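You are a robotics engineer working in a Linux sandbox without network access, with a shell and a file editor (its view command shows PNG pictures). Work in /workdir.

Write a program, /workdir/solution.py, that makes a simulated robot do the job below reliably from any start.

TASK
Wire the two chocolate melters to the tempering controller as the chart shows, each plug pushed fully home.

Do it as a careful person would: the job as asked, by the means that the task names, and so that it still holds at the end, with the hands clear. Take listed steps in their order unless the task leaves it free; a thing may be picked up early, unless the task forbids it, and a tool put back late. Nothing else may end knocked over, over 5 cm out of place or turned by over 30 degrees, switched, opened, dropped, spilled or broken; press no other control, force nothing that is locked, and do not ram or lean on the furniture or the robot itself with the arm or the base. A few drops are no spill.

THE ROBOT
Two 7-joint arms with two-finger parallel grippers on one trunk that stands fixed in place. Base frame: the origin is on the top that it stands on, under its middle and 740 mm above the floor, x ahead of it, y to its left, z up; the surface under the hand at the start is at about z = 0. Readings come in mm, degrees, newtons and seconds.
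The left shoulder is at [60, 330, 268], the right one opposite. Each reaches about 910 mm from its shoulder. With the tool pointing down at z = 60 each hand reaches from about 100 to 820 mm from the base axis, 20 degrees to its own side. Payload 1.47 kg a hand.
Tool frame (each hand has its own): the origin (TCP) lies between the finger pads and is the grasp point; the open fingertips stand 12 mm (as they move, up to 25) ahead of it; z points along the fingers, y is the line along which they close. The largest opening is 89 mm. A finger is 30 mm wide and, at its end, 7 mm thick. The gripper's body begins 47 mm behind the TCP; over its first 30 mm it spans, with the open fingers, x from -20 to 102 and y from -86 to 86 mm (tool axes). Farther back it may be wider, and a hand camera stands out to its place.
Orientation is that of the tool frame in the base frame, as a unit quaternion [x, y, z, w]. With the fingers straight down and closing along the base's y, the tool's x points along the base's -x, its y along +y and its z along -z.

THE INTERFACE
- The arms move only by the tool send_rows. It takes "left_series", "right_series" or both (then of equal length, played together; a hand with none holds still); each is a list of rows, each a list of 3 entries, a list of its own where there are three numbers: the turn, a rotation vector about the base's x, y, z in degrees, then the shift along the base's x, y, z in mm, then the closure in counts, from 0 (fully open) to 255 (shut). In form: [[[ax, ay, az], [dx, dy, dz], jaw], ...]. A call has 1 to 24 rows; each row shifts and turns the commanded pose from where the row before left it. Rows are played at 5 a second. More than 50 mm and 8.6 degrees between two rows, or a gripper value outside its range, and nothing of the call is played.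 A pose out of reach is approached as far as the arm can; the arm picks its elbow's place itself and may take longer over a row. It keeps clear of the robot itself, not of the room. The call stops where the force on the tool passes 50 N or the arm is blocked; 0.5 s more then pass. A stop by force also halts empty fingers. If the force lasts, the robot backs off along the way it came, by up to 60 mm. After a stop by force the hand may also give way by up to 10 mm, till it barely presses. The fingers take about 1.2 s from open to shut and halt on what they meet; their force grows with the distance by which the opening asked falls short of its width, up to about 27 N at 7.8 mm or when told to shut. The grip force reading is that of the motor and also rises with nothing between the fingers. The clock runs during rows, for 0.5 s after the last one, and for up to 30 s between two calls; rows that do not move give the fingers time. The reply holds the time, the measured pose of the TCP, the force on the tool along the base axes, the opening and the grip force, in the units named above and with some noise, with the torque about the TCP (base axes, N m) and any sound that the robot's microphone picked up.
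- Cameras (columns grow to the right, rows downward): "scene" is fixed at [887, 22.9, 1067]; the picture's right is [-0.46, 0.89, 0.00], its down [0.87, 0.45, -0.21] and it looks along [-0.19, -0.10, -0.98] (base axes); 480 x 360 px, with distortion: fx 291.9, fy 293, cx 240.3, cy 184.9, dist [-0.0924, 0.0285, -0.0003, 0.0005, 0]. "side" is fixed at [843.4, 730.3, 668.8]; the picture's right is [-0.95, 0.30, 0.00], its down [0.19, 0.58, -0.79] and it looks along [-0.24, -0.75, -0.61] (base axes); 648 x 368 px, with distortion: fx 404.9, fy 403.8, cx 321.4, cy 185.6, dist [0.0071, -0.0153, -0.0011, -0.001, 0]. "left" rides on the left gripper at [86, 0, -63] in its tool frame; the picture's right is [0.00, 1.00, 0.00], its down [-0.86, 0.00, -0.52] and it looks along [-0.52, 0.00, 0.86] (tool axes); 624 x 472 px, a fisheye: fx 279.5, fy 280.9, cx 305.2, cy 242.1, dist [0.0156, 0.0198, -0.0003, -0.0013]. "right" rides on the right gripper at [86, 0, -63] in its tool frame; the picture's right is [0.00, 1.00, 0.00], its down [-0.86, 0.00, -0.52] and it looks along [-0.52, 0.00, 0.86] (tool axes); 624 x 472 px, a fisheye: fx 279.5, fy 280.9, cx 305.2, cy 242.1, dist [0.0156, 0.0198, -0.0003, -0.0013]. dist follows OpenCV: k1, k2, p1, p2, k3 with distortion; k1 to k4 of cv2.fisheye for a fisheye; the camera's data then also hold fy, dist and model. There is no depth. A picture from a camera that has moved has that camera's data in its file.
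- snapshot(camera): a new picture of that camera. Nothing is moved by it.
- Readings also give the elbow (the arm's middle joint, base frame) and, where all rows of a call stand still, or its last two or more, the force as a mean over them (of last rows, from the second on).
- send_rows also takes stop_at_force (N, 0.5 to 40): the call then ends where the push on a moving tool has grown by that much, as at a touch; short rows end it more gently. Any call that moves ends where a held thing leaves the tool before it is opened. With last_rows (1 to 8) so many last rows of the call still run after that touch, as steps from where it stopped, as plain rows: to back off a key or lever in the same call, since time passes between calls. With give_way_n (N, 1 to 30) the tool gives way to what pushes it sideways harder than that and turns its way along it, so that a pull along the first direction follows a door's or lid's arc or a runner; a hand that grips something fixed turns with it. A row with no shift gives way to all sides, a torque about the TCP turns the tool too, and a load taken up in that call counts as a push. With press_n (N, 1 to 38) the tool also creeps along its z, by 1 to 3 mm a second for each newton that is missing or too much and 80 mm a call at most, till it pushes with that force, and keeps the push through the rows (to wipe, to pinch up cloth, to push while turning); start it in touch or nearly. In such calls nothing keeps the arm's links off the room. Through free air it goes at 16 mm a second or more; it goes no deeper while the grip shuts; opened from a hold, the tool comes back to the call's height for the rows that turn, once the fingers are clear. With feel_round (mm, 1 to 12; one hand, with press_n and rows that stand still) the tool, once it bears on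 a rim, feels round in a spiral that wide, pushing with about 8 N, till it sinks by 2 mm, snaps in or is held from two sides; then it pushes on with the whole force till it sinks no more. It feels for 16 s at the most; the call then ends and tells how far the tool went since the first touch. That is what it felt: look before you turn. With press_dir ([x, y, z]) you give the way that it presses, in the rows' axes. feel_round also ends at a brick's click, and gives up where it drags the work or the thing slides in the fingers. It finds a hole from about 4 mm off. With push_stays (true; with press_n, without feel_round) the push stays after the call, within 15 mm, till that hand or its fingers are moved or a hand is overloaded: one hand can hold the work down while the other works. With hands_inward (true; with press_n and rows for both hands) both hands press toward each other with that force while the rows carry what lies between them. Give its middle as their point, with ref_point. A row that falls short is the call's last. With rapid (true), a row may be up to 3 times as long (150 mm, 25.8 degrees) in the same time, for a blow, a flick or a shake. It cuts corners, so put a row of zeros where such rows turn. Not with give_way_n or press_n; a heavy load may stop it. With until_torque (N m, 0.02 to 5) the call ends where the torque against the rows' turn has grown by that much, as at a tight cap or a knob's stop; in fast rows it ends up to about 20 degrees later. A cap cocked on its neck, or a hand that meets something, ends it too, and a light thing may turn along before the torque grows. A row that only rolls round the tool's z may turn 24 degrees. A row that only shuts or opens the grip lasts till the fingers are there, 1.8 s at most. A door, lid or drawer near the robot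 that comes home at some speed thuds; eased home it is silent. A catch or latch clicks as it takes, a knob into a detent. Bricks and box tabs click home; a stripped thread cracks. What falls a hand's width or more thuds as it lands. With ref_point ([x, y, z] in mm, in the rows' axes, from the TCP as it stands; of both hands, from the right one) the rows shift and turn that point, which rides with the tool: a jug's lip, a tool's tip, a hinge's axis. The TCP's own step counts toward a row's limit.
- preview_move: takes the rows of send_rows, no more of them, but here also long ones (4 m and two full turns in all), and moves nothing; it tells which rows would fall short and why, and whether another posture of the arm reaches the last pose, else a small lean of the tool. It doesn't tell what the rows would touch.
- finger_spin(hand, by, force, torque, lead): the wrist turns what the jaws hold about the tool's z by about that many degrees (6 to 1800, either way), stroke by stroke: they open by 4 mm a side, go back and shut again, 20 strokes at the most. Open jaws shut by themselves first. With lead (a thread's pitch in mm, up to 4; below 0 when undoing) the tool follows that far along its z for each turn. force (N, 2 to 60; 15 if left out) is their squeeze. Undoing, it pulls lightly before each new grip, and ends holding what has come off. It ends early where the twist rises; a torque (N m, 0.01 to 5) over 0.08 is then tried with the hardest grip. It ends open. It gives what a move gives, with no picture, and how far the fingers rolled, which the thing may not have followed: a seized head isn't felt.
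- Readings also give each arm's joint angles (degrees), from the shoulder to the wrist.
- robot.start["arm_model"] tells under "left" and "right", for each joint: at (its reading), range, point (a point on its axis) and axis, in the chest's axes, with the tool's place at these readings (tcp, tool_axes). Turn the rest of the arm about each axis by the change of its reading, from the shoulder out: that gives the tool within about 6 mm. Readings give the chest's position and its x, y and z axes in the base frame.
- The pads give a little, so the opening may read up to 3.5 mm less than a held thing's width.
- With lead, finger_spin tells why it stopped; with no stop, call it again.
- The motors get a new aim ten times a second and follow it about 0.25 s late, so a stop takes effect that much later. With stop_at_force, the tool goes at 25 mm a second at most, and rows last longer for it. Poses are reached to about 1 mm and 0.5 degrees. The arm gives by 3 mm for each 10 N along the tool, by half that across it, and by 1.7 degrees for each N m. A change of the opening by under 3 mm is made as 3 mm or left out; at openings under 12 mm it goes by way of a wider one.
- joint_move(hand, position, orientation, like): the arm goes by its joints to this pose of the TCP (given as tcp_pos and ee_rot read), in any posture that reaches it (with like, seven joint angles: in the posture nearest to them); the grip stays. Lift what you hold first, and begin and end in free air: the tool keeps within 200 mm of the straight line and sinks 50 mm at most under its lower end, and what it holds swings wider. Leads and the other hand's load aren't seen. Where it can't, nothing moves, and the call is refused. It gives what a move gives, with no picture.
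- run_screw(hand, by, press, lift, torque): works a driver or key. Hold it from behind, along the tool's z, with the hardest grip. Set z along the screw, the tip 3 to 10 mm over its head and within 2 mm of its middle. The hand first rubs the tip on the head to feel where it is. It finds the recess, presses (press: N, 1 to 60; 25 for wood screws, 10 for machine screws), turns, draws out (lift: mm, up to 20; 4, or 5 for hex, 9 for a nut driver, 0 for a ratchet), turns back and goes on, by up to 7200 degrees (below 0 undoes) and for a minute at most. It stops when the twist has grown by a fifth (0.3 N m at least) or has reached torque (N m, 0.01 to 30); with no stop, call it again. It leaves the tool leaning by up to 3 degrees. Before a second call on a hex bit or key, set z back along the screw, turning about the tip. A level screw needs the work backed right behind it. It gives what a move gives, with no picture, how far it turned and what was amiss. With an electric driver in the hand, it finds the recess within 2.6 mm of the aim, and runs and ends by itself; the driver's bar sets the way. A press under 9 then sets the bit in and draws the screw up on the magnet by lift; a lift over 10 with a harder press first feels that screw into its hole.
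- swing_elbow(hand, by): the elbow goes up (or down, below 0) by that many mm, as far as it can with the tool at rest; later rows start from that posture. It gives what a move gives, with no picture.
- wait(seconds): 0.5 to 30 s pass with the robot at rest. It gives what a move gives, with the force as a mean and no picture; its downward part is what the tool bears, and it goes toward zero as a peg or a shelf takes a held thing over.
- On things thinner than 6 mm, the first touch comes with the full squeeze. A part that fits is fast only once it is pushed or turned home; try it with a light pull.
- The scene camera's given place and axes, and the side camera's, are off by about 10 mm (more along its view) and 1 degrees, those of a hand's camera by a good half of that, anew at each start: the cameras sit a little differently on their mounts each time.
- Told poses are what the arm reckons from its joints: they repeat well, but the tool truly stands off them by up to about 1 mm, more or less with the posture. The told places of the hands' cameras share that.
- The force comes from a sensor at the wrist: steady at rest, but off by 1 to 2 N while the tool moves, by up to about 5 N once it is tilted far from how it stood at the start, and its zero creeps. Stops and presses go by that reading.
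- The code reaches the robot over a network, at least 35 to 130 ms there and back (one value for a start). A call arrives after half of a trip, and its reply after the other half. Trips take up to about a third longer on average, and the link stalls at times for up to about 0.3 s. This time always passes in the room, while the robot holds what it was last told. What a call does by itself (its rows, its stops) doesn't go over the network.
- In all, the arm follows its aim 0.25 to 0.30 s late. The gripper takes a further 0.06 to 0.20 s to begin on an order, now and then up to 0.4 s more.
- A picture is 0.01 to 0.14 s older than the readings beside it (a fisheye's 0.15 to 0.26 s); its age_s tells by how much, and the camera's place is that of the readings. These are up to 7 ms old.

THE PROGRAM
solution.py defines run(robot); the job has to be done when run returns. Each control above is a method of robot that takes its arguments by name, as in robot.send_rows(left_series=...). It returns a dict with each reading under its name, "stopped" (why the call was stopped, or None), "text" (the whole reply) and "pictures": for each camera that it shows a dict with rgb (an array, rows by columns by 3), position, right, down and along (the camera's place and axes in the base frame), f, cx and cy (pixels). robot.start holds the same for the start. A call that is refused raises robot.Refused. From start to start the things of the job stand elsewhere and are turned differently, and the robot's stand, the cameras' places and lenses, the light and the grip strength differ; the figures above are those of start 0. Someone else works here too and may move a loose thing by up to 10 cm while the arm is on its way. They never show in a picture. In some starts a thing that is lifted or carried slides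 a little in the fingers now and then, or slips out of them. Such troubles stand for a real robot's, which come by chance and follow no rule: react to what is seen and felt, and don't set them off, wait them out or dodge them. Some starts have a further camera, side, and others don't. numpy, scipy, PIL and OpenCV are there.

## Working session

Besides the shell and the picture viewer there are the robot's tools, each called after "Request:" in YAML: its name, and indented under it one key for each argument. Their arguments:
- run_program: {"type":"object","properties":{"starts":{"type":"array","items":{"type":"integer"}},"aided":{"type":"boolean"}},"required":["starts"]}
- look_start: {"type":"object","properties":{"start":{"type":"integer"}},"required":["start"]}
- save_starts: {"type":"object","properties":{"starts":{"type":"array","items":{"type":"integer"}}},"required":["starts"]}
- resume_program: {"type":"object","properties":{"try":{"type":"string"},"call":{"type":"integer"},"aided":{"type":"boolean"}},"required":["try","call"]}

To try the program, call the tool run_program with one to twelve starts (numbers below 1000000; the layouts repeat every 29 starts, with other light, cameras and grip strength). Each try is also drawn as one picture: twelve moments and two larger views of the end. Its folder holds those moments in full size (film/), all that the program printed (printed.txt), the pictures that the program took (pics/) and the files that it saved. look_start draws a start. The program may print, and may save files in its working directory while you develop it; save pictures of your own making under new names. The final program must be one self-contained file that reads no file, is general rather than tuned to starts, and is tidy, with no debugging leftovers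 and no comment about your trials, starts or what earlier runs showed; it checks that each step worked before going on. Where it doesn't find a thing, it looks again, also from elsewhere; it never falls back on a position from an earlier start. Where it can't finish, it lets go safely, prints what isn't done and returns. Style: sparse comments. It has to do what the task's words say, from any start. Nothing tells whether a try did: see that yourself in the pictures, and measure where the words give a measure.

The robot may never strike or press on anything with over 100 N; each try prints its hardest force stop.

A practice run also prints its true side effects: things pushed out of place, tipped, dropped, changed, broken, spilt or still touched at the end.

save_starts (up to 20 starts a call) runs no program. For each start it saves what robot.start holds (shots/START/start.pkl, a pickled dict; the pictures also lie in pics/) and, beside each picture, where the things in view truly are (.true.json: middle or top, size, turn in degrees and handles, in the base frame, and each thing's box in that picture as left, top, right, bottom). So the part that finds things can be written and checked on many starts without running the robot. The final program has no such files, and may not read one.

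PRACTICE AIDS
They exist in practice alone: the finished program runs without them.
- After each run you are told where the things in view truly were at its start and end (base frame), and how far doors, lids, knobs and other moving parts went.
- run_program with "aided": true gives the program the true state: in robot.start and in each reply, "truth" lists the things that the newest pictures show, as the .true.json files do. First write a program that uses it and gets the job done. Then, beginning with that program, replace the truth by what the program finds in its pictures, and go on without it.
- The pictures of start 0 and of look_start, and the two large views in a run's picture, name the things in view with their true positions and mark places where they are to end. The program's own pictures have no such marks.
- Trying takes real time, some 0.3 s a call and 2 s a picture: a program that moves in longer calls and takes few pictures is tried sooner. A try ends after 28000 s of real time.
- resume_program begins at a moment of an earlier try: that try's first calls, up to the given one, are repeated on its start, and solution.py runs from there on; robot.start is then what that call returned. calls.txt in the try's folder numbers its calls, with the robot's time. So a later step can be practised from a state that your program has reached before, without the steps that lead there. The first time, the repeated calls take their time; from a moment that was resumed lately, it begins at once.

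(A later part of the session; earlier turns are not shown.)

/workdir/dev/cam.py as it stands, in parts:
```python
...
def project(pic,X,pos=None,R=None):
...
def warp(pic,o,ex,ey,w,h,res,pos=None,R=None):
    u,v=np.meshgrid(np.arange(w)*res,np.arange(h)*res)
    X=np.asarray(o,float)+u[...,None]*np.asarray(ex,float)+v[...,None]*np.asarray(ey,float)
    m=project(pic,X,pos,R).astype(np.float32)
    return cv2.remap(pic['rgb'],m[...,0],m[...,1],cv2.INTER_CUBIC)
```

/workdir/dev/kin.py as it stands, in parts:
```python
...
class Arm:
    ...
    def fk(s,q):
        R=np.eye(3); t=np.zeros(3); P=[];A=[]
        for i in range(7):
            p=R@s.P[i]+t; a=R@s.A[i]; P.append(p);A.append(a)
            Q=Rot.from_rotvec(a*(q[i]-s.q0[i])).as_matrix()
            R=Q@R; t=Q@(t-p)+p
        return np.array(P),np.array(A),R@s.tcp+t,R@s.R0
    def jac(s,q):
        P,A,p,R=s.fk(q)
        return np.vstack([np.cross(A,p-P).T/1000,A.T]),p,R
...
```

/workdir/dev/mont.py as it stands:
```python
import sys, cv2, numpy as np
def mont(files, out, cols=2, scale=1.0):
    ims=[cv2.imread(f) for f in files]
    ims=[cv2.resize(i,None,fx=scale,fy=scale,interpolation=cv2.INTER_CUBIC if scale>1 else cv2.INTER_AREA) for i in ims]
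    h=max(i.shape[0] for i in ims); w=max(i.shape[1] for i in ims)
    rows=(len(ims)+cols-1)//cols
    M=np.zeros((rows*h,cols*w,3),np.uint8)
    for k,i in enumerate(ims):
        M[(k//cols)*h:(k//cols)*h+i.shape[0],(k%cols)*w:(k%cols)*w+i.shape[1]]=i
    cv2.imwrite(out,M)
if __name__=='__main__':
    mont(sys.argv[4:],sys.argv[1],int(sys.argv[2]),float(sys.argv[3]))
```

View /workdir/tmp/m.png

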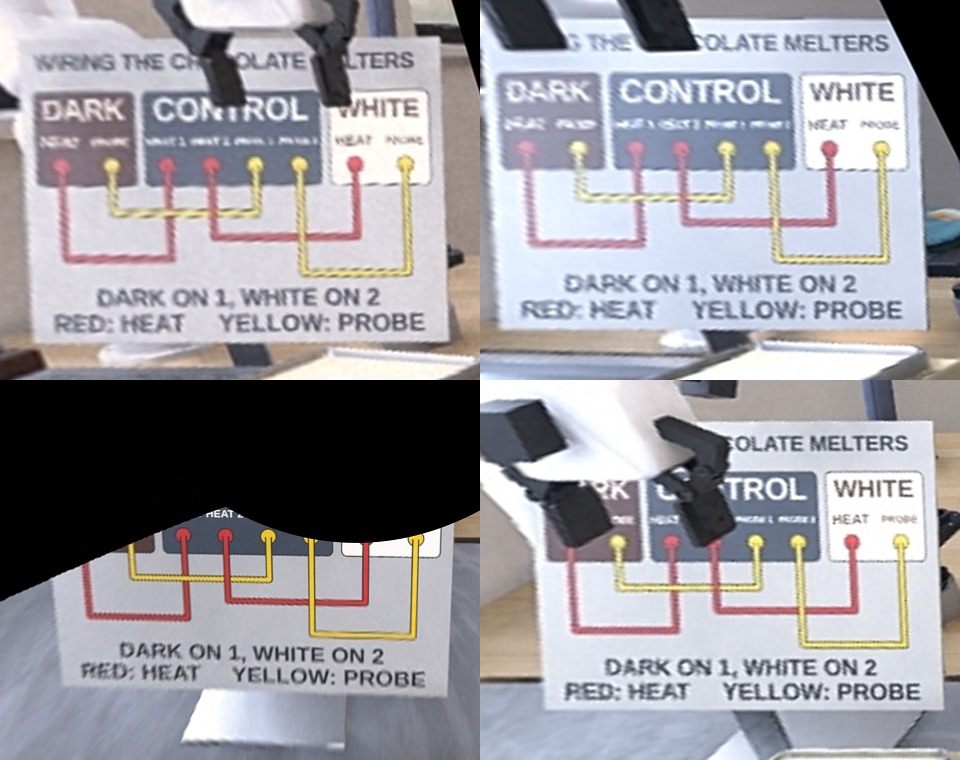

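```bash
cd /workdir; cat > tmp/a.py <<'E'
import sys; sys.path.insert(0,'dev')
from kin import *; from cam import *
np.set_printoptions(precision=1,suppress=True,linewidth=160)
ims=[]
for s,c,z in((1,'scene',0),(1,'scene',-740),(15,'scene',0),(15,'scene',-740),(21,'scene',0),(21,'scene',-740)):
    st=pickle.load(open(f'shots/{s}/start.pkl','rb'))
    im=warp(st['pictures'][c],[0,-1000,z],[0,1,0],[1,0,0],500,300,4.0).copy()
    for y in range(-1000,1000,100): cv2.line(im,((y+1000)//4,0),((y+1000)//4,8 if y%500 else 300),(255,255,0),1)
    for x in range(0,1200,100): cv2.line(im,(0,x//4),(8 if x%400 else 500,x//4),(255,255,0),1)
    ims.append(im)
cv2.imwrite('tmp/m.png',np.vstack([np.hstack(ims[i:i+2]) for i in (0,2,4)])[...,::-1])
E
python3 tmp/a.py
```

```text
(no output)
```

View /workdir/tmp/m.png

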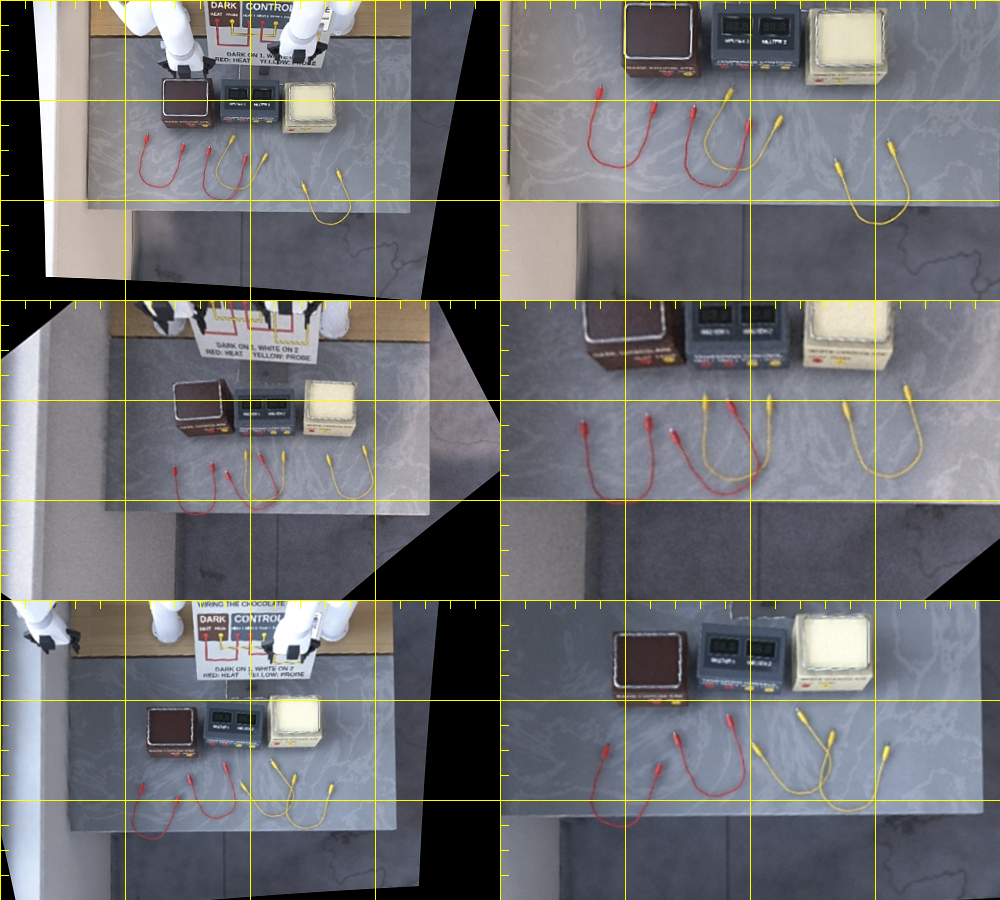

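```bash
cd /workdir; cat > tmp/a.py <<'E'
import sys; sys.path.insert(0,'dev')
from kin import *; import json
np.set_printoptions(precision=0,suppress=True,linewidth=200)
def Rd(yaw,pitch=0): return (Rot.from_euler('z',yaw,degrees=True)*Rot.from_euler('y',pitch,degrees=True)*Rot.from_euler('x',180,degrees=True)).as_matrix()
def chart_dist(ch,X):
    a=np.radians(ch['yaw']); ey=np.array([np.cos(a),np.sin(a),0]); n=np.array([np.sin(a),-np.cos(a),0]); tl=np.radians(27)
    dn=n*np.sin(tl)-np.array([0,0,np.cos(tl)]); top=np.array([ch['centre'][0],ch['centre'][1],379])-n*68
    d=X-top; u=np.clip(d@ey,-210,210); v=np.clip(d@dn,0,300)
    return np.linalg.norm(d-u[:,None]*ey-v[:,None]*dn,axis=1)
t=np.linspace(0,1,12)[:,None]
def clear(a,q,ch,ywall):
    P,A,p,R=a.fk(q)
    up=P[1]+t*(P[2]-P[1]); fo=P[3]+t*(P[4]-P[3]); el=P[2]+t*(P[3]-P[2])
    X=np.vstack([up,fo,el])
    return min(chart_dist(ch,X).min(), X[:,1].min()-ywall)
def solve(a,q,p1,R1):
    for _ in range(60):
        J,p,R=a.jac(q); e=np.r_[(p1-p)/1000,Rot.from_matrix(R1@R.T).as_rotvec()]
        if np.linalg.norm(e)<1e-4: return q
        dq=J.T@np.linalg.solve(J@J.T+1e-5*np.eye(6),e); q=q+dq*min(1,0.3/np.abs(dq).max())
def best(a,p,R,ch,yw):
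    q=solve(a,np.radians([0,30,0,90,0,60,0.]),p,R)
    if q is None or q[3]<np.radians(22): return (-1,0,0)
    bst=(clear(a,q,ch,yw),0,int(np.degrees(q[3])))
    for sg in(1,-1):
        qq=q.copy(); n0=None
        for k in range(14):
            J,_,_=a.jac(qq); n=np.linalg.svd(J)[2][-1]; n=n*np.sign(n[2]*sg if n0 is None else n@n0); n0=n
            qq=solve(a,qq+0.2*n,p,R)
            if qq is None or (qq<a.rng[:,0]).any() or (qq>a.rng[:,1]).any() or abs(qq[2])>1.9: break
            bst=max(bst,(clear(a,qq,ch,yw),int(np.degrees(qq[2])),int(np.degrees(qq[3]))))
    return (int(bst[0]),)+bst[1:]
for s in range(29):
    st=pickle.load(open(f'shots/{s}/start.pkl','rb')); T={}
    for c in st['pictures']:
        for x in json.load(open(f'shots/{s}/pics/000_{c}.true.json'))['things']: T[(x['name'],tuple(x['centre']))]=x
    T=list(T.values()); g=lambda n:[x for x in T if n in x['name']]
    ch=g('chart')[0]; yw=g('controller')[0]['centre'][1]-590
    arms={h:Arm(st,h) for h in('right','left')}
    tg=[]
    for n,d,offs in(('brown',80,(10,62)),('controller',70,(-78,-26,26,78)),('cream',80,(-62,-10))):
        b=g(n)[0]; a=np.radians(b['yaw']-90); nn=np.array([np.cos(a),np.sin(a),0]); e=np.array([-np.sin(a),np.cos(a),0])
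        for o in offs: tg.append((np.array([*b['centre'][:2],47])+nn*(d+45)+e*o,b['yaw']-90))
    pl=[(np.array([*x['centre'][:2],15.]),x['yaw']-90) for x in g('plug')]
    f=lambda L:' '.join('/'.join(str(best(arms[h],p,Rd(y),ch,yw)[0]) for h in('right','left')).rjust(7) for p,y in L)
    print(s,f(tg),'|',f(pl),flush=True)
E
time python3 tmp/a.py
```

```text
0  187/-1  183/-1  180/95 182/124 183/145 165/159 107/173  44/175 |  183/89 116/156  -1/173  -1/176  185/-1  185/-1 182/137 101/171
1  196/-1  194/10  194/91 192/120 191/142 182/157 117/171  11/176 |  194/-1  194/95  -1/146  -1/178  185/-1  194/-1  192/97 165/143
2  103/-1  101/-1  94/154  72/194  59/223  44/247   9/291  -1/306 |   56/-1  41/168  -1/306  -1/306  100/-1  101/-1  24/222  -1/297
3  128/-1  120/-1   95/-1  82/123  78/181  71/213  46/257  27/282 |   79/-1  41/213  -1/314  -1/342  129/-1  126/-1  23/158  -1/284
4  185/10  185/39  185/66  185/76  185/93 157/105  -1/121  -1/128 |  185/30  185/59  76/116  -1/130  185/-1  185/-1   -1/78  -1/119
5  181/-1  183/27  179/98 180/126 176/147 157/160  81/170  -1/171 |  179/-1  179/97  -1/171  -1/171  183/-1  180/-1 173/132  83/168
6  159/-1  160/-1 155/139 157/166 151/186 126/200  71/209  11/210 |  159/-1 149/113  -1/210  -1/210  161/-1  161/-1 157/164  90/205
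7  148/-1  144/65 143/148 146/175 131/191 110/200  69/206   9/206 |  144/-1  130/79  -1/206  -1/206  145/-1  149/-1 114/171  28/205
8  194/-1  189/-1  183/34  171/99 152/142 129/171  62/205  -1/220 |  184/-1   53/-1  -1/224  -1/229  188/-1  189/-1  107/-1  20/178
9  181/11  181/38  181/88 181/107 174/120 129/131  -1/143  -1/148 |  181/19 181/105  -1/129  -1/144  181/-1  181/11 123/104  -1/135
10   177/9  177/68 169/123 170/145 163/159 134/167  -1/174  -1/175 |  169/-1 172/116  -1/174  -1/175  170/-1  169/-1  -1/143  -1/173
11  204/-1  202/10  200/70  202/98 203/120 184/135 111/148  -1/153 |   200/9  204/72  -1/141  -1/157  199/-1  202/-1 155/130  -1/154
12  131/-1  132/66 128/173 127/197 111/213  89/224  28/238  -1/238 |  128/-1 130/166  -1/197  -1/238  128/-1  129/-1  94/216  -1/237
13  152/-1  154/26 150/129 154/165 137/189 113/207  28/219  -1/220 |  149/-1  56/178  -1/220  -1/220  155/-1  153/-1  97/140  -1/215
14  146/-1  139/78 139/171 142/192 123/206  92/215  -1/217  -1/217 | 122/153  25/214  -1/210  -1/197  151/-1  139/-1  92/206  -1/217
15  180/31  177/71 175/114 177/134 165/147 122/156  -1/167  -1/169 |  175/-1 177/124  -1/168  -1/171  178/-1  176/-1 177/103 102/151
16  112/-1  108/-1 108/191  99/218  80/237  55/253  12/256  -1/256 |  97/191  40/255  -1/256  -1/256  109/-1  108/-1  52/203  10/256
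17  176/-1  171/27 167/110 149/142 118/163  71/181  -1/190  -1/196 |  177/-1 146/113  -1/115  -1/194  185/-1  172/43  72/136  -1/189
18  232/-1  234/-1  233/17  232/45  229/72  227/92 170/120  92/129 |  231/-1  229/33   -1/69  -1/124  201/-1  234/-1  215/47  -1/113
19  146/-1  142/-1 141/142 137/182 125/206 108/222  59/229  24/229 |  133/-1  80/197  11/229  -1/229  140/-1  142/-1 126/197  50/228Traceback (most recent call last):
  File "/workdir/tmp/a.py", line 42, in <module>
    b=g(n)[0]; a=np.radians(b['yaw']-90); nn=np.array([np.cos(a),np.sin(a),0]); e=np.array([-np.sin(a),np.cos(a),0])
      ~~~~^^^
IndexError: list index out of range

real	0m21.637s
user	0m19.558s
sys	0m0.121s
```

```bash
cd /workdir; cat > dev/base.py <<'E'
import numpy as np, pickle, cv2
from scipy.spatial.transform import Rotation as Rot
np.set_printoptions(precision=1,suppress=True,linewidth=200)
def Rd(yaw,pitch=0,roll=0): return Rot.from_euler('z',yaw,degrees=True)*Rot.from_euler('y',pitch,degrees=True)*Rot.from_euler('x',180+roll,degrees=True)
class X:
    def __init__(s,robot):
        s.rb=robot; s.r=robot.start; s.log=[]; s.jaw={'left':0,'right':0}
        s.arm={h:Arm(robot.start,h) for h in('left','right')} if 'arm_model' in robot.start else None
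    def pose(s,h): return np.array(s.r[h+'_tcp_pos']), Rot.from_quat(s.r[h+'_ee_rot'])
    def show(s,h,tag):
        r=s.r; p,R=s.pose(h)
        print(tag,h,r['time_s'],p,(R*Rd(0).inv()).as_rotvec(degrees=True),'J',np.array(r[h+'_joint angles']).round().astype(int),'F',r[h+'_wrist_force'],'T',r[h+'_torque'],'w',r[h+'_width'],r[h+'_grip_force'],r['stopped'] or '', ' '.join(l for l in r['text'].split('\n') if l.split(':')[0] not in KNOWN and not l.startswith(('left_','right_'))))
    def rows(s,h,rows,tag='rows',**k):
        s.r=s.rb.send_rows(**{h+'_series':rows},**k); s.show(h,tag); s.log.append((tag,s.r)); return s.r
    def go(s,h,p=None,R=None,jaw=None,step=40,tag='go',d=None,**k):
        p0,R0=s.pose(h)
        if jaw is not None: s.jaw[h]=jaw
        rv=np.zeros(3) if R is None else (R*R0.inv()).as_rotvec(degrees=True)
        d=np.array(d,float) if d is not None else np.zeros(3) if p is None else np.array(p)-p0
        n=int(max(1,np.ceil(np.linalg.norm(d)/step),np.ceil(np.linalg.norm(rv)/8.3)))
        return s.rows(h,[[list(rv/n),list(d/n),s.jaw[h]]]*n,tag,**k)
    def solve(s,h,p1,R1,j3):
        a=s.arm[h]; q=np.radians([-20,30,j3,90,0,60,0.]); R1=R1.as_matrix(); free=np.array([1,1,0,1,1,1,1.])
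        for _ in range(100):
            J,p,R=a.jac(q); J=J*free; e=np.r_[(p1-p)/1000,Rot.from_matrix(R1@R.T).as_rotvec()]
            dq=J.T@np.linalg.solve(J@J.T+1e-5*np.eye(6),e); q=q+dq*min(1,0.3/(np.abs(dq).max()+1e-9))
        return np.degrees(q)
    def jm(s,h,p,R,j3):
        q=s.solve(h,np.array(p,float),R,j3); print('want',q)
        s.r=s.rb.joint_move(hand=h,position=list(map(float,p)),orientation=list(R.as_quat()),like=list(q)); s.show(h,'jm')
    def snap(s,c,tag=''):
        r=s.rb.snapshot(camera=c); s.log.append(('snap',dict(r,state=s.r,tag=tag,cam=c))); return r
    def save(s): pickle.dump(s.log,open('log.pkl','wb'))
KNOWN=('time_s','chest position','chest axes')
E
cat > tmp/t.py <<'E'
def run(robot):
    x=X(robot)
    for h,sg in(('right',-1),('left',1)):
        x.go(h,[470,sg*250,400])
        x.jm(h,[560,sg*330,330],Rd(0),50)
    for h,sg in(('right',-1),('left',1)):
        x.go(h,[560,sg*150,300],Rd(0)); x.snap(h,'survey')
        x.go(h,[520,sg*120,300],Rd(0,30)); x.snap(h,'chart')
        y=-29+sg*60
        for p,R in (([600,y,150],Rd(0)),([590,y,110],Rd(0,25)),([600,y-50,110],Rd(-35,15)),([600,y+50,110],Rd(35,15)),([600,y,110],Rd(0,15,25)),([600,y,110],Rd(0,15,-25)),([580,y,80],Rd(0,5))):
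            x.go(h,p,R); x.snap(h,'cal')
        x.go(h,[600,y,200],Rd(0),jaw=215); x.go(h,[560,sg*330,330],Rd(0)); x.snap(h,'f215')
    x.go('right',[600,-120,200],Rd(0)); x.go('left',[600,130,200],Rd(90,30),jaw=0); x.snap('left','shape')
    x.go('right',[600,-120,200],Rd(-90)); x.snap('left','shape')
    x.go('right',jaw=0); x.snap('left','shape'); x.go('right',jaw=160); x.snap('left','shape')
    for d in ([0,0.5,0],[0,0.5,0],[0,0.5,0],[0,-0.5,0],[0,-0.5,0],[0,0,0],[0,0,0],[0,0,0.5],[0,0,0.5],[0,0,-0.5],[0.5,0,0],[0.5,0,0],[-0.5,0,0],[0,30,0],[0,-30,0],[0,30,0],[0,-30,0],[0,0,0]): x.go('right',d=d,tag=str(d))
    x.save()
E
cat dev/kin.py dev/base.py tmp/t.py > solution.py
```

```text
(no output)
```

Request:
run_program:
  starts: [0]
  aided: true

```text
start 0: the program ran to its end; ended at 79 s after 73 calls; force stops 0; side effects: none; picture: runs/004_start0/film.png
truly, at the start (base frame, mm): red heater lead middle [738.0, 3.0, 4.0]; red plug middle [621.0, -69.0, 8.0], turned 89.0 degrees; red plug middle [625.0, 81.0, 7.0], turned 88.0 degrees; yellow probe lead middle [738.0, 279.0, 2.0]; yellow plug middle [621.0, 204.0, 6.0], turned 90.0 degrees; yellow plug middle [621.0, 354.0, 6.0], turned 90.0 degrees; red heater lead middle [696.0, -301.0, 3.0]; red plug middle [582.0, -377.0, 8.0], turned 91.0 degrees; red plug middle [580.0, -227.0, 8.0], turned 91.0 degrees; yellow probe lead middle [693.0, 71.0, 2.0]; yellow plug middle [581.0, -11.0, 6.0], turned 94.0 degrees; yellow plug middle [571.0, 138.0, 6.0], turned 94.0 degrees; wiring chart middle [235.0, 20.0, 190.0], turned 90.0 degrees; brown melter middle [434.0, -258.0, 65.0], turned 88.0 degrees; tempering controller middle [436.0, -29.0, 52.0], turned 91.0 degrees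; cream melter middle [420.0, 210.0, 65.0], turned 90.0 degrees
truly, at the end (base frame, mm): red heater lead middle [738.0, 3.0, 4.0]; red plug middle [621.0, -69.0, 8.0], turned 89.0 degrees; red plug middle [625.0, 81.0, 7.0], turned 88.0 degrees; yellow probe lead middle [738.0, 279.0, 2.0]; yellow plug middle [621.0, 204.0, 6.0], turned 90.0 degrees; yellow plug middle [621.0, 354.0, 6.0], turned 90.0 degrees; red heater lead middle [696.0, -301.0, 3.0]; red plug middle [582.0, -377.0, 8.0], turned 91.0 degrees; red plug middle [580.0, -227.0, 8.0], turned 91.0 degrees; yellow probe lead middle [693.0, 71.0, 2.0]; yellow plug middle [581.0, -11.0, 6.0], turned 94.0 degrees; yellow plug middle [571.0, 138.0, 6.0], turned 94.0 degrees; tempering controller middle [436.0, -29.0, 52.0], turned 91.0 degrees; cream melter middle [420.0, 210.0, 65.0], turned 90.0 degrees; brown melter middle [434.0, -258.0, 65.0], turned 88.0 degrees; wiring chart middle [237.0, 13.0, 190.0], turned 89.0 degrees
[ 600.1 -119.4  199.8] [ -0.1   0.1 -90.2] J [ -4  26  32  92 -14  67 120] F [-0.3, 0.1, 0.2] T [-0.01, -0.05, 0.0] w 33.2 0.0  right joints allow a turn about the tool's z of: [60.0, -320.0] stops so far: 2
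[0, 0, 0.5] right 71.8 [ 600.2 -119.4  199.8] [ -0.1   0.1 -90.2] J [ -4  26  32  92 -14  67 120] F [0.0, 0.3, 0.3] T [-0.03, 0.0, 0.0] w 33.2 0.0  right joints allow a turn about the tool's z of: [60.0, -320.0] stops so far: 2
[0, 0, -0.5] right 72.5 [ 600.2 -119.4  199.8] [ -0.1   0.1 -90.2] J [ -4  26  32  92 -14  67 120] F [-0.1, 0.1, 0.0] T [-0.01, -0.02, 0.0] w 33.2 0.0  right joints allow a turn about the tool's z of: [60.0, -320.0] stops so far: 2
[0.5, 0, 0] right 73.3 [ 600.8 -118.9  199.5] [ -0.1   0.1 -90.2] J [ -4  26  32  92 -14  67 121] F [0.2, -0.2, 0.2] T [0.02, 0.02, -0.01] w 33.2 0.1  right joints allow a turn about the tool's z of: [60.0, -320.0] stops so far: 2
[0.5, 0, 0] right 74.1 [ 600.9 -118.8  199.5] [ -0.1   0.1 -90.2] J [ -4  26  32  92 -14  67 121] F [-0.1, -0.1, 0.1] T [0.01, -0.02, -0.01] w 33.2 0.0  right joints allow a turn about the tool's z of: [60.0, -320.0] stops so far: 2
[-0.5, 0, 0] right 74.8 [ 600.9 -118.8  199.5] [ -0.1   0.1 -90.2] J [ -4  26  32  92 -14  67 121] F [0.1, 0.0, 0.1] T [0.0, 0.02, -0.01] w 33.2 0.0  right joints allow a turn about the tool's z of: [60.0, -320.0] stops so far: 2
[0, 30, 0] right 75.6 [601.2 -89.7 199.5] [ -0.1   0.1 -90.3] J [ -1  28  31  88 -15  68 124] F [-0.1, -0.3, -0.2] T [0.03, -0.02, 0.0] w 33.2 0.1  right joints allow a turn about the tool's z of: [60.0, -320.0] stops so far: 2
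[0, -30, 0] right 76.5 [ 600.5 -118.5  199.7] [ -0.1   0.1 -90.2] J [ -4  26  31  92 -14  67 120] F [-0.2, -0.1, 0.1] T [0.02, -0.02, 0.0] w 33.2 0.1  right joints allow a turn about the tool's z of: [60.0, -320.0] stops so far: 2
[0, 30, 0] right 77.3 [600.4 -88.9 199.3] [ -0.1   0.1 -90.2] J [  0  28  31  88 -15  68 124] F [0.5, -0.3, 0.0] T [0.05, 0.08, 0.01] w 33.2 0.1  right joints allow a turn about the tool's z of: [60.0, -320.0] stops so far: 2
[0, -30, 0] right 78.2 [ 600.8 -119.1  199.1] [ -0.1   0.1 -90.2] J [ -5  26  32  92 -15  67 121] F [0.0, 0.0, 0.1] T [0.0, 0.0, 0.0] w 33.2 0.0  right joints allow a turn about the tool's z of: [60.0, -320.0] stops so far: 2
[0, 0, 0] right 79.0 [ 600.8 -118.6  199.2] [ -0.1   0.1 -90.2] J [ -5  26  32  92 -15  67 121] F [-0.1, 0.0, 0.4] T [0.0, -0.02, 0.0] w 33.2 0.1  right joints allow a turn about the tool's z of: [60.0, -320.0] stops so far: 2
```

```bash
cd /workdir; sed -e 's/ joints allow a turn about the tool.s z of:.*\]//' -e 's/ T \[[^]]*\]//' runs/004_start0/printed.txt | cut -c1-260 | head -48; ls runs/004_start0/pics/*.png | xargs -n1 basename | tr '\n' ' '
```

```text
go right 1.6 [ 469.8 -250.4  400.2] [  -0.4   -0.  -180. ] J [  58  -14  -40   99   -9   92 -161] F [-0.1, -0.1, -0.2] w 88.8 0.1  right
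want [-47.    6.1  50.   95.4  -4.8  80.7   3.6]
jm right 5.6 [ 560.3 -329.7  330.5] [-0.1 -0.1 -0.1] J [-45   6  48  95  -5  81   4] F [-0.3, 0.1, -0.2] w 88.8 0.1  
go left 7.1 [469.9 249.9 400.6] [   0.    -0.  -179.9] J [  54  -13  -37   99   -8   91 -162] F [0.2, -0.1, -0.1] w 88.8 0.2  left
want [-47.    6.2  50.   95.3  -4.8  80.7   3.6]
jm left 11.2 [560.  330.2 330. ] [0.1 0.1 0.1] J [-38   5  41  95  -4  81   3] F [0.4, -0.3, 0.1] w 88.8 0.1  
go right 12.7 [ 559.9 -149.4  299.7] [-0.2 -0.  -0.1] J [-25  16  52  92 -13  79  29] F [0.2, 0.4, 0.2] w 88.8 0.1  right
go right 14.2 [ 519.2 -120.5  300.2] [ 0.3 29.7 -0.1] J [ -7  40  47  58 -11 116  36] F [0.0, -0.2, -0.2] w 88.8 0.1  right
go right 15.8 [600.7 -89.2 150.4] [ 0.1  0.7 -0. ] J [-12  36  46  91 -28  65  41] F [0.7, -0.7, -0.1] w 88.8 0.1  right
go right 17.0 [590.4 -89.3 110.2] [ 0.2 24.8 -0. ] J [ -1  58  42  60 -21  95  34] F [0.5, -0.7, 0.0] w 88.8 0.0  right
go right 18.7 [ 598.7 -138.   110. ] [  4.2  14.5 -34.7] J [-16  41  41  89 -15  68  62] F [-0.2, 0.0, 0.1] w 88.8 0.0  right
go right 21.1 [600.6 -39.3 109.4] [-4.4 14.6 34.9] J [  6  58  45  60 -35  90  10] F [0.2, 0.2, 0.1] w 88.8 0.0  right
go right 23.7 [599.1 -87.6 109.8] [24.4 14.6 -3.4] J [-25  50  55  90 -12  62  29] F [0.4, -0.2, -0.3] w 88.8 0.2  right
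go right 26.3 [600.3 -91.2 110.1] [-24.7  15.1   3.4] J [ 16  60  32  51 -38 103  37] F [0.0, 0.0, -0.1] w 88.8 0.0  right
go right 28.5 [580.1 -86.9  79.6] [-0.2  5.  -0.2] J [-11  42  44  95 -30  61  43] F [0.0, 0.4, 0.3] w 88.8 0.0  right
go right 30.0 [599.4 -89.9 200. ] [0.2 0.1 0.1] J [-13  33  49  88 -26  71  40] F [0.2, -0.1, -0.5] w 13.5 0.1  right
go right 32.0 [ 560.4 -329.9  330.9] [ 0.2 -0.3  0.2] J [-45   6  48  95  -4  80   3] F [0.3, -0.2, -0.2] w 13.5 0.1  right
go left 33.7 [560.4 150.2 300.2] [0.2 0.1 0.1] J [-24  16  51  92 -13  79  29] F [0.5, 0.4, 0.0] w 88.8 0.1  left
go left 35.1 [520.1 120.3 301. ] [-0.3 29.8 -0.2] J [ -7  41  48  57 -12 117  37] F [-0.3, 0.4, 0.2] w 88.8 0.1  left the left upper arm leant on something, up to 8 N
go left 36.7 [599.9  30.6 149. ] [0.1 0.5 0.3] J [ -3  41  44  83 -29  68  46] F [0.0, -0.5, 0.0] w 88.8 0.0  left the left upper arm leant on something, up to 8 N
go left 38.1 [589.7  30.7 109.8] [-0.2 24.2  0.1] J [  9  64  40  46 -22  99  37] F [0.2, 0.0, -0.4] w 88.8 0.1  left the left upper arm leant on something, up to 5 N
go left 39.9 [600.  -14.4 111.4] [  4.1  16.  -32.1] J [ 21  68  38  35 -32 100   9] F [0.1, 0.4, -0.5] w 88.8 0.0 stopped in row 5 (left hand): the arm was blocked (upper arm on something outside); the commanded pose is now the measured one left the left uppe
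go left 42.4 [599.8  81.1 108.5] [-4.4 14.5 34.9] J [ -7  44  38  83 -13  68  65] F [0.0, 0.2, 0.0] w 88.8 0.1  left stops so far: 1
go left 44.2 [601.7  42.  110.8] [19.1 14.7  4.3] J [ 23  67  28  34 -31 106  42] F [0.1, 0.5, -0.6] w 88.8 0.0 stopped in row 6 (left hand): the arm was blocked; the commanded pose is now the measured one left hand out of reach, approached as far as the arm c
go left 46.2 [599.3  30.3 109.6] [-24.9  14.8   3.1] J [-16  51  50  85  -9  61  30] F [-0.1, 0.0, 0.2] w 88.8 0.0  left stops so far: 2
go left 47.7 [580.9  31.6  79.7] [0.  4.9 0.3] J [  1  44  38  87 -26  62  45] F [-0.1, 0.2, 0.3] w 88.8 0.0  left stops so far: 2
go left 49.1 [599.3  31.  200.1] [-0.2  0.2 -0.2] J [  0  37  41  79 -24  73  42] F [0.1, 0.4, 0.1] w 13.5 0.0  left stops so far: 2
go left 51.5 [559.7 329.3 330.8] [-0.2 -0.2 -0.2] J [-34   5  36  96  -3  80   2] F [-0.3, -0.2, 0.0] w 13.5 0.0  left stops so far: 2
go right 54.3 [ 600.6 -121.   200.9] [-0.1  0.   0.1] J [-16  30  48  91 -23  69  36] F [-0.1, -0.2, -0.4] w 13.5 0.0  right stops so far: 2
go left 57.5 [600.1 130.  200.4] [-23.   23.6  87.9] J [-20  21  36 104  21  54  91] F [-0.2, 0.0, -0.3] w 88.5 0.0  left stops so far: 2
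go right 61.0 [ 600.  -119.3  199.2] [ -0.1   0.1 -90.2] J [ -4  26  32  92 -14  67 121] F [-0.1, 0.0, -0.1] w 13.5 0.1  right stops so far: 2
go right 62.9 [ 600.1 -119.2  199.1] [ -0.1   0.1 -90.2] J [ -4  26  32  92 -14  67 121] F [0.2, -0.1, 0.3] w 88.8 0.0  right stops so far: 2
go right 64.7 [ 600.1 -119.2  199. ] [ -0.1   0.1 -90.2] J [ -4  26  32  92 -14  67 121] F [0.1, 0.1, 0.0] w 33.2 0.1  right stops so far: 2
[0, 0.5, 0] right 65.6 [ 600.1 -119.2  199. ] [ -0.1   0.1 -90.2] J [ -4  26  32  92 -14  67 121] F [0.1, 0.1, 0.2] w 33.2 0.0  right stops so far: 2
[0, 0.5, 0] right 66.3 [ 600.2 -117.9  198.8] [ -0.1   0.1 -90.2] J [ -4  26  32  92 -14  67 121] F [-0.1, -0.1, 0.0] w 33.2 0.2  right stops so far: 2
[0, 0.5, 0] right 67.1 [ 600.3 -117.9  198.9] [ -0.1   0.1 -90.2] J [ -4  26  32  92 -14  67 121] F [0.2, -0.1, 0.1] w 33.2 0.1  right stops so far: 2
[0, -0.5, 0] right 67.9 [ 600.3 -117.9  198.9] [ -0.1   0.1 -90.2] J [ -4  26  32  92 -14  67 121] F [0.2, -0.1, -0.3] w 33.2 0.0  right stops so far: 2
[0, -0.5, 0] right 68.7 [ 600.1 -119.2  198.9] [  0.    0.1 -90.2] J [ -4  26  32  92 -14  67 120] F [-0.1, 0.1, 0.0] w 33.2 0.0  right stops so far: 2
[0, 0, 0] right 69.4 [ 600.  -119.1  198.9] [ -0.1   0.1 -90.2] J [ -4  26  32  92 -14  67 121] F [0.0, 0.3, -0.1] w 33.2 0.1  right stops so far: 2
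[0, 0, 0] right 70.2 [ 600.  -119.1  198.9] [ -0.1   0.1 -90.2] J [ -4  26  32  92 -14  67 121] F [-0.1, 0.0, -0.1] w 33.2 0.0  right stops so far: 2
[0, 0, 0.5] right 71.0 [ 600.1 -119.4  199.8] [ -0.1   0.1 -90.2] J [ -4  26  32  92 -14  67 120] F [-0.3, 0.1, 0.2] w 33.2 0.0  right stops so far: 2
[0, 0, 0.5] right 71.8 [ 600.2 -119.4  199.8] [ -0.1   0.1 -90.2] J [ -4  26  32  92 -14  67 120] F [0.0, 0.3, 0.3] w 33.2 0.0  right stops so far: 2
[0, 0, -0.5] right 72.5 [ 600.2 -119.4  199.8] [ -0.1   0.1 -90.2] J [ -4  26  32  92 -14  67 120] F [-0.1, 0.1, 0.0] w 33.2 0.0  right stops so far: 2
[0.5, 0, 0] right 73.3 [ 600.8 -118.9  199.5] [ -0.1   0.1 -90.2] J [ -4  26  32  92 -14  67 121] F [0.2, -0.2, 0.2] w 33.2 0.1  right stops so far: 2
[0.5, 0, 0] right 74.1 [ 600.9 -118.8  199.5] [ -0.1   0.1 -90.2] J [ -4  26  32  92 -14  67 121] F [-0.1, -0.1, 0.1] w 33.2 0.0  right stops so far: 2
[-0.5, 0, 0] right 74.8 [ 600.9 -118.8  199.5] [ -0.1   0.1 -90.2] J [ -4  26  32  92 -14  67 121] F [0.1, 0.0, 0.1] w 33.2 0.0  right stops so far: 2
[0, 30, 0] right 75.6 [601.2 -89.7 199.5] [ -0.1   0.1 -90.3] J [ -1  28  31  88 -15  68 124] F [-0.1, -0.3, -0.2] w 33.2 0.1  right stops so far: 2
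[0, -30, 0] right 76.5 [ 600.5 -118.5  199.7] [ -0.1   0.1 -90.2] J [ -4  26  31  92 -14  67 120] F [-0.2, -0.1, 0.1] w 33.2 0.1  right stops so far: 2
000_left.png 000_right.png 000_scene.png 000_side.png 008_right.png 010_right.png 012_right.png 015_right.png 017_right.png 019_right.png 022_right.png 024_right.png 026_right.png 030_right.png 032_left.png 035_left.png 037_left.png 039_left.png 041_left.png 044_left.png 046_left.png 048_left.png 051_left.png 054_left.png 058_left.png 061_left.png 063_left.png 065_left.png 
```

```bash
cd /workdir; cat > tmp/a.py <<'E'
import sys; sys.path.insert(0,'dev')
from kin import *; from cam import *
ims=[]
def frames(a,q,h):
    P,A,p,R=a.fk(q); return P,A,p,R
for s,c,box in((25,'scene',(0,40,480,360)),(21,'scene',(0,0,400,150)),(8,'side',(330,0,648,230)),(20,'side',(0,0,380,200)),(19,'side',(330,0,648,230)),(14,'scene',(0,0,200,360))):
    st=pickle.load(open(f'shots/{s}/start.pkl','rb')); pic=st['pictures'][c]; k=2.0
    im=cv2.resize(pic['rgb'],None,fx=k,fy=k,interpolation=cv2.INTER_CUBIC)
    pt=lambda X:tuple(int(v) for v in project(pic,X)*k+0.5)
    for h in('left','right'):
        a=Arm(st,h); P,A,p,R=a.fk(a.q0)
        for u,v in zip(list(P[1:])+[p],list(P[2:])+[p]): cv2.line(im,pt(u),pt(v),(255,0,0),1)
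        for i in(1,3,5): cv2.line(im,pt(P[i]),pt(P[i]+100*A[i]),(0,200,0),2); cv2.line(im,pt(P[i]),pt(P[i]-100*A[i]),(0,0,255),2)
    im=im[int(box[1]*k):int(box[3]*k),int(box[0]*k):int(box[2]*k)]; ims.append(im)
M=np.zeros((1120,1640,3),np.uint8)
for im,(x,y) in zip(ims,((0,0),(0,640),(960,0),(800,700),(960,300),(0,0))):
    if im is ims[-1]: break
    if im is ims[4]: continue
    M[y:y+im.shape[0],x:x+im.shape[1]]=im
cv2.imwrite('tmp/m.png',M[...,::-1])
E
python3 tmp/a.py; python3 dev/mont.py tmp/m2.png 3 1 runs/004_start0/pics/{010_right,035_left,058_left,061_left,063_left,065_left}.png
```

```text
(no output)
```

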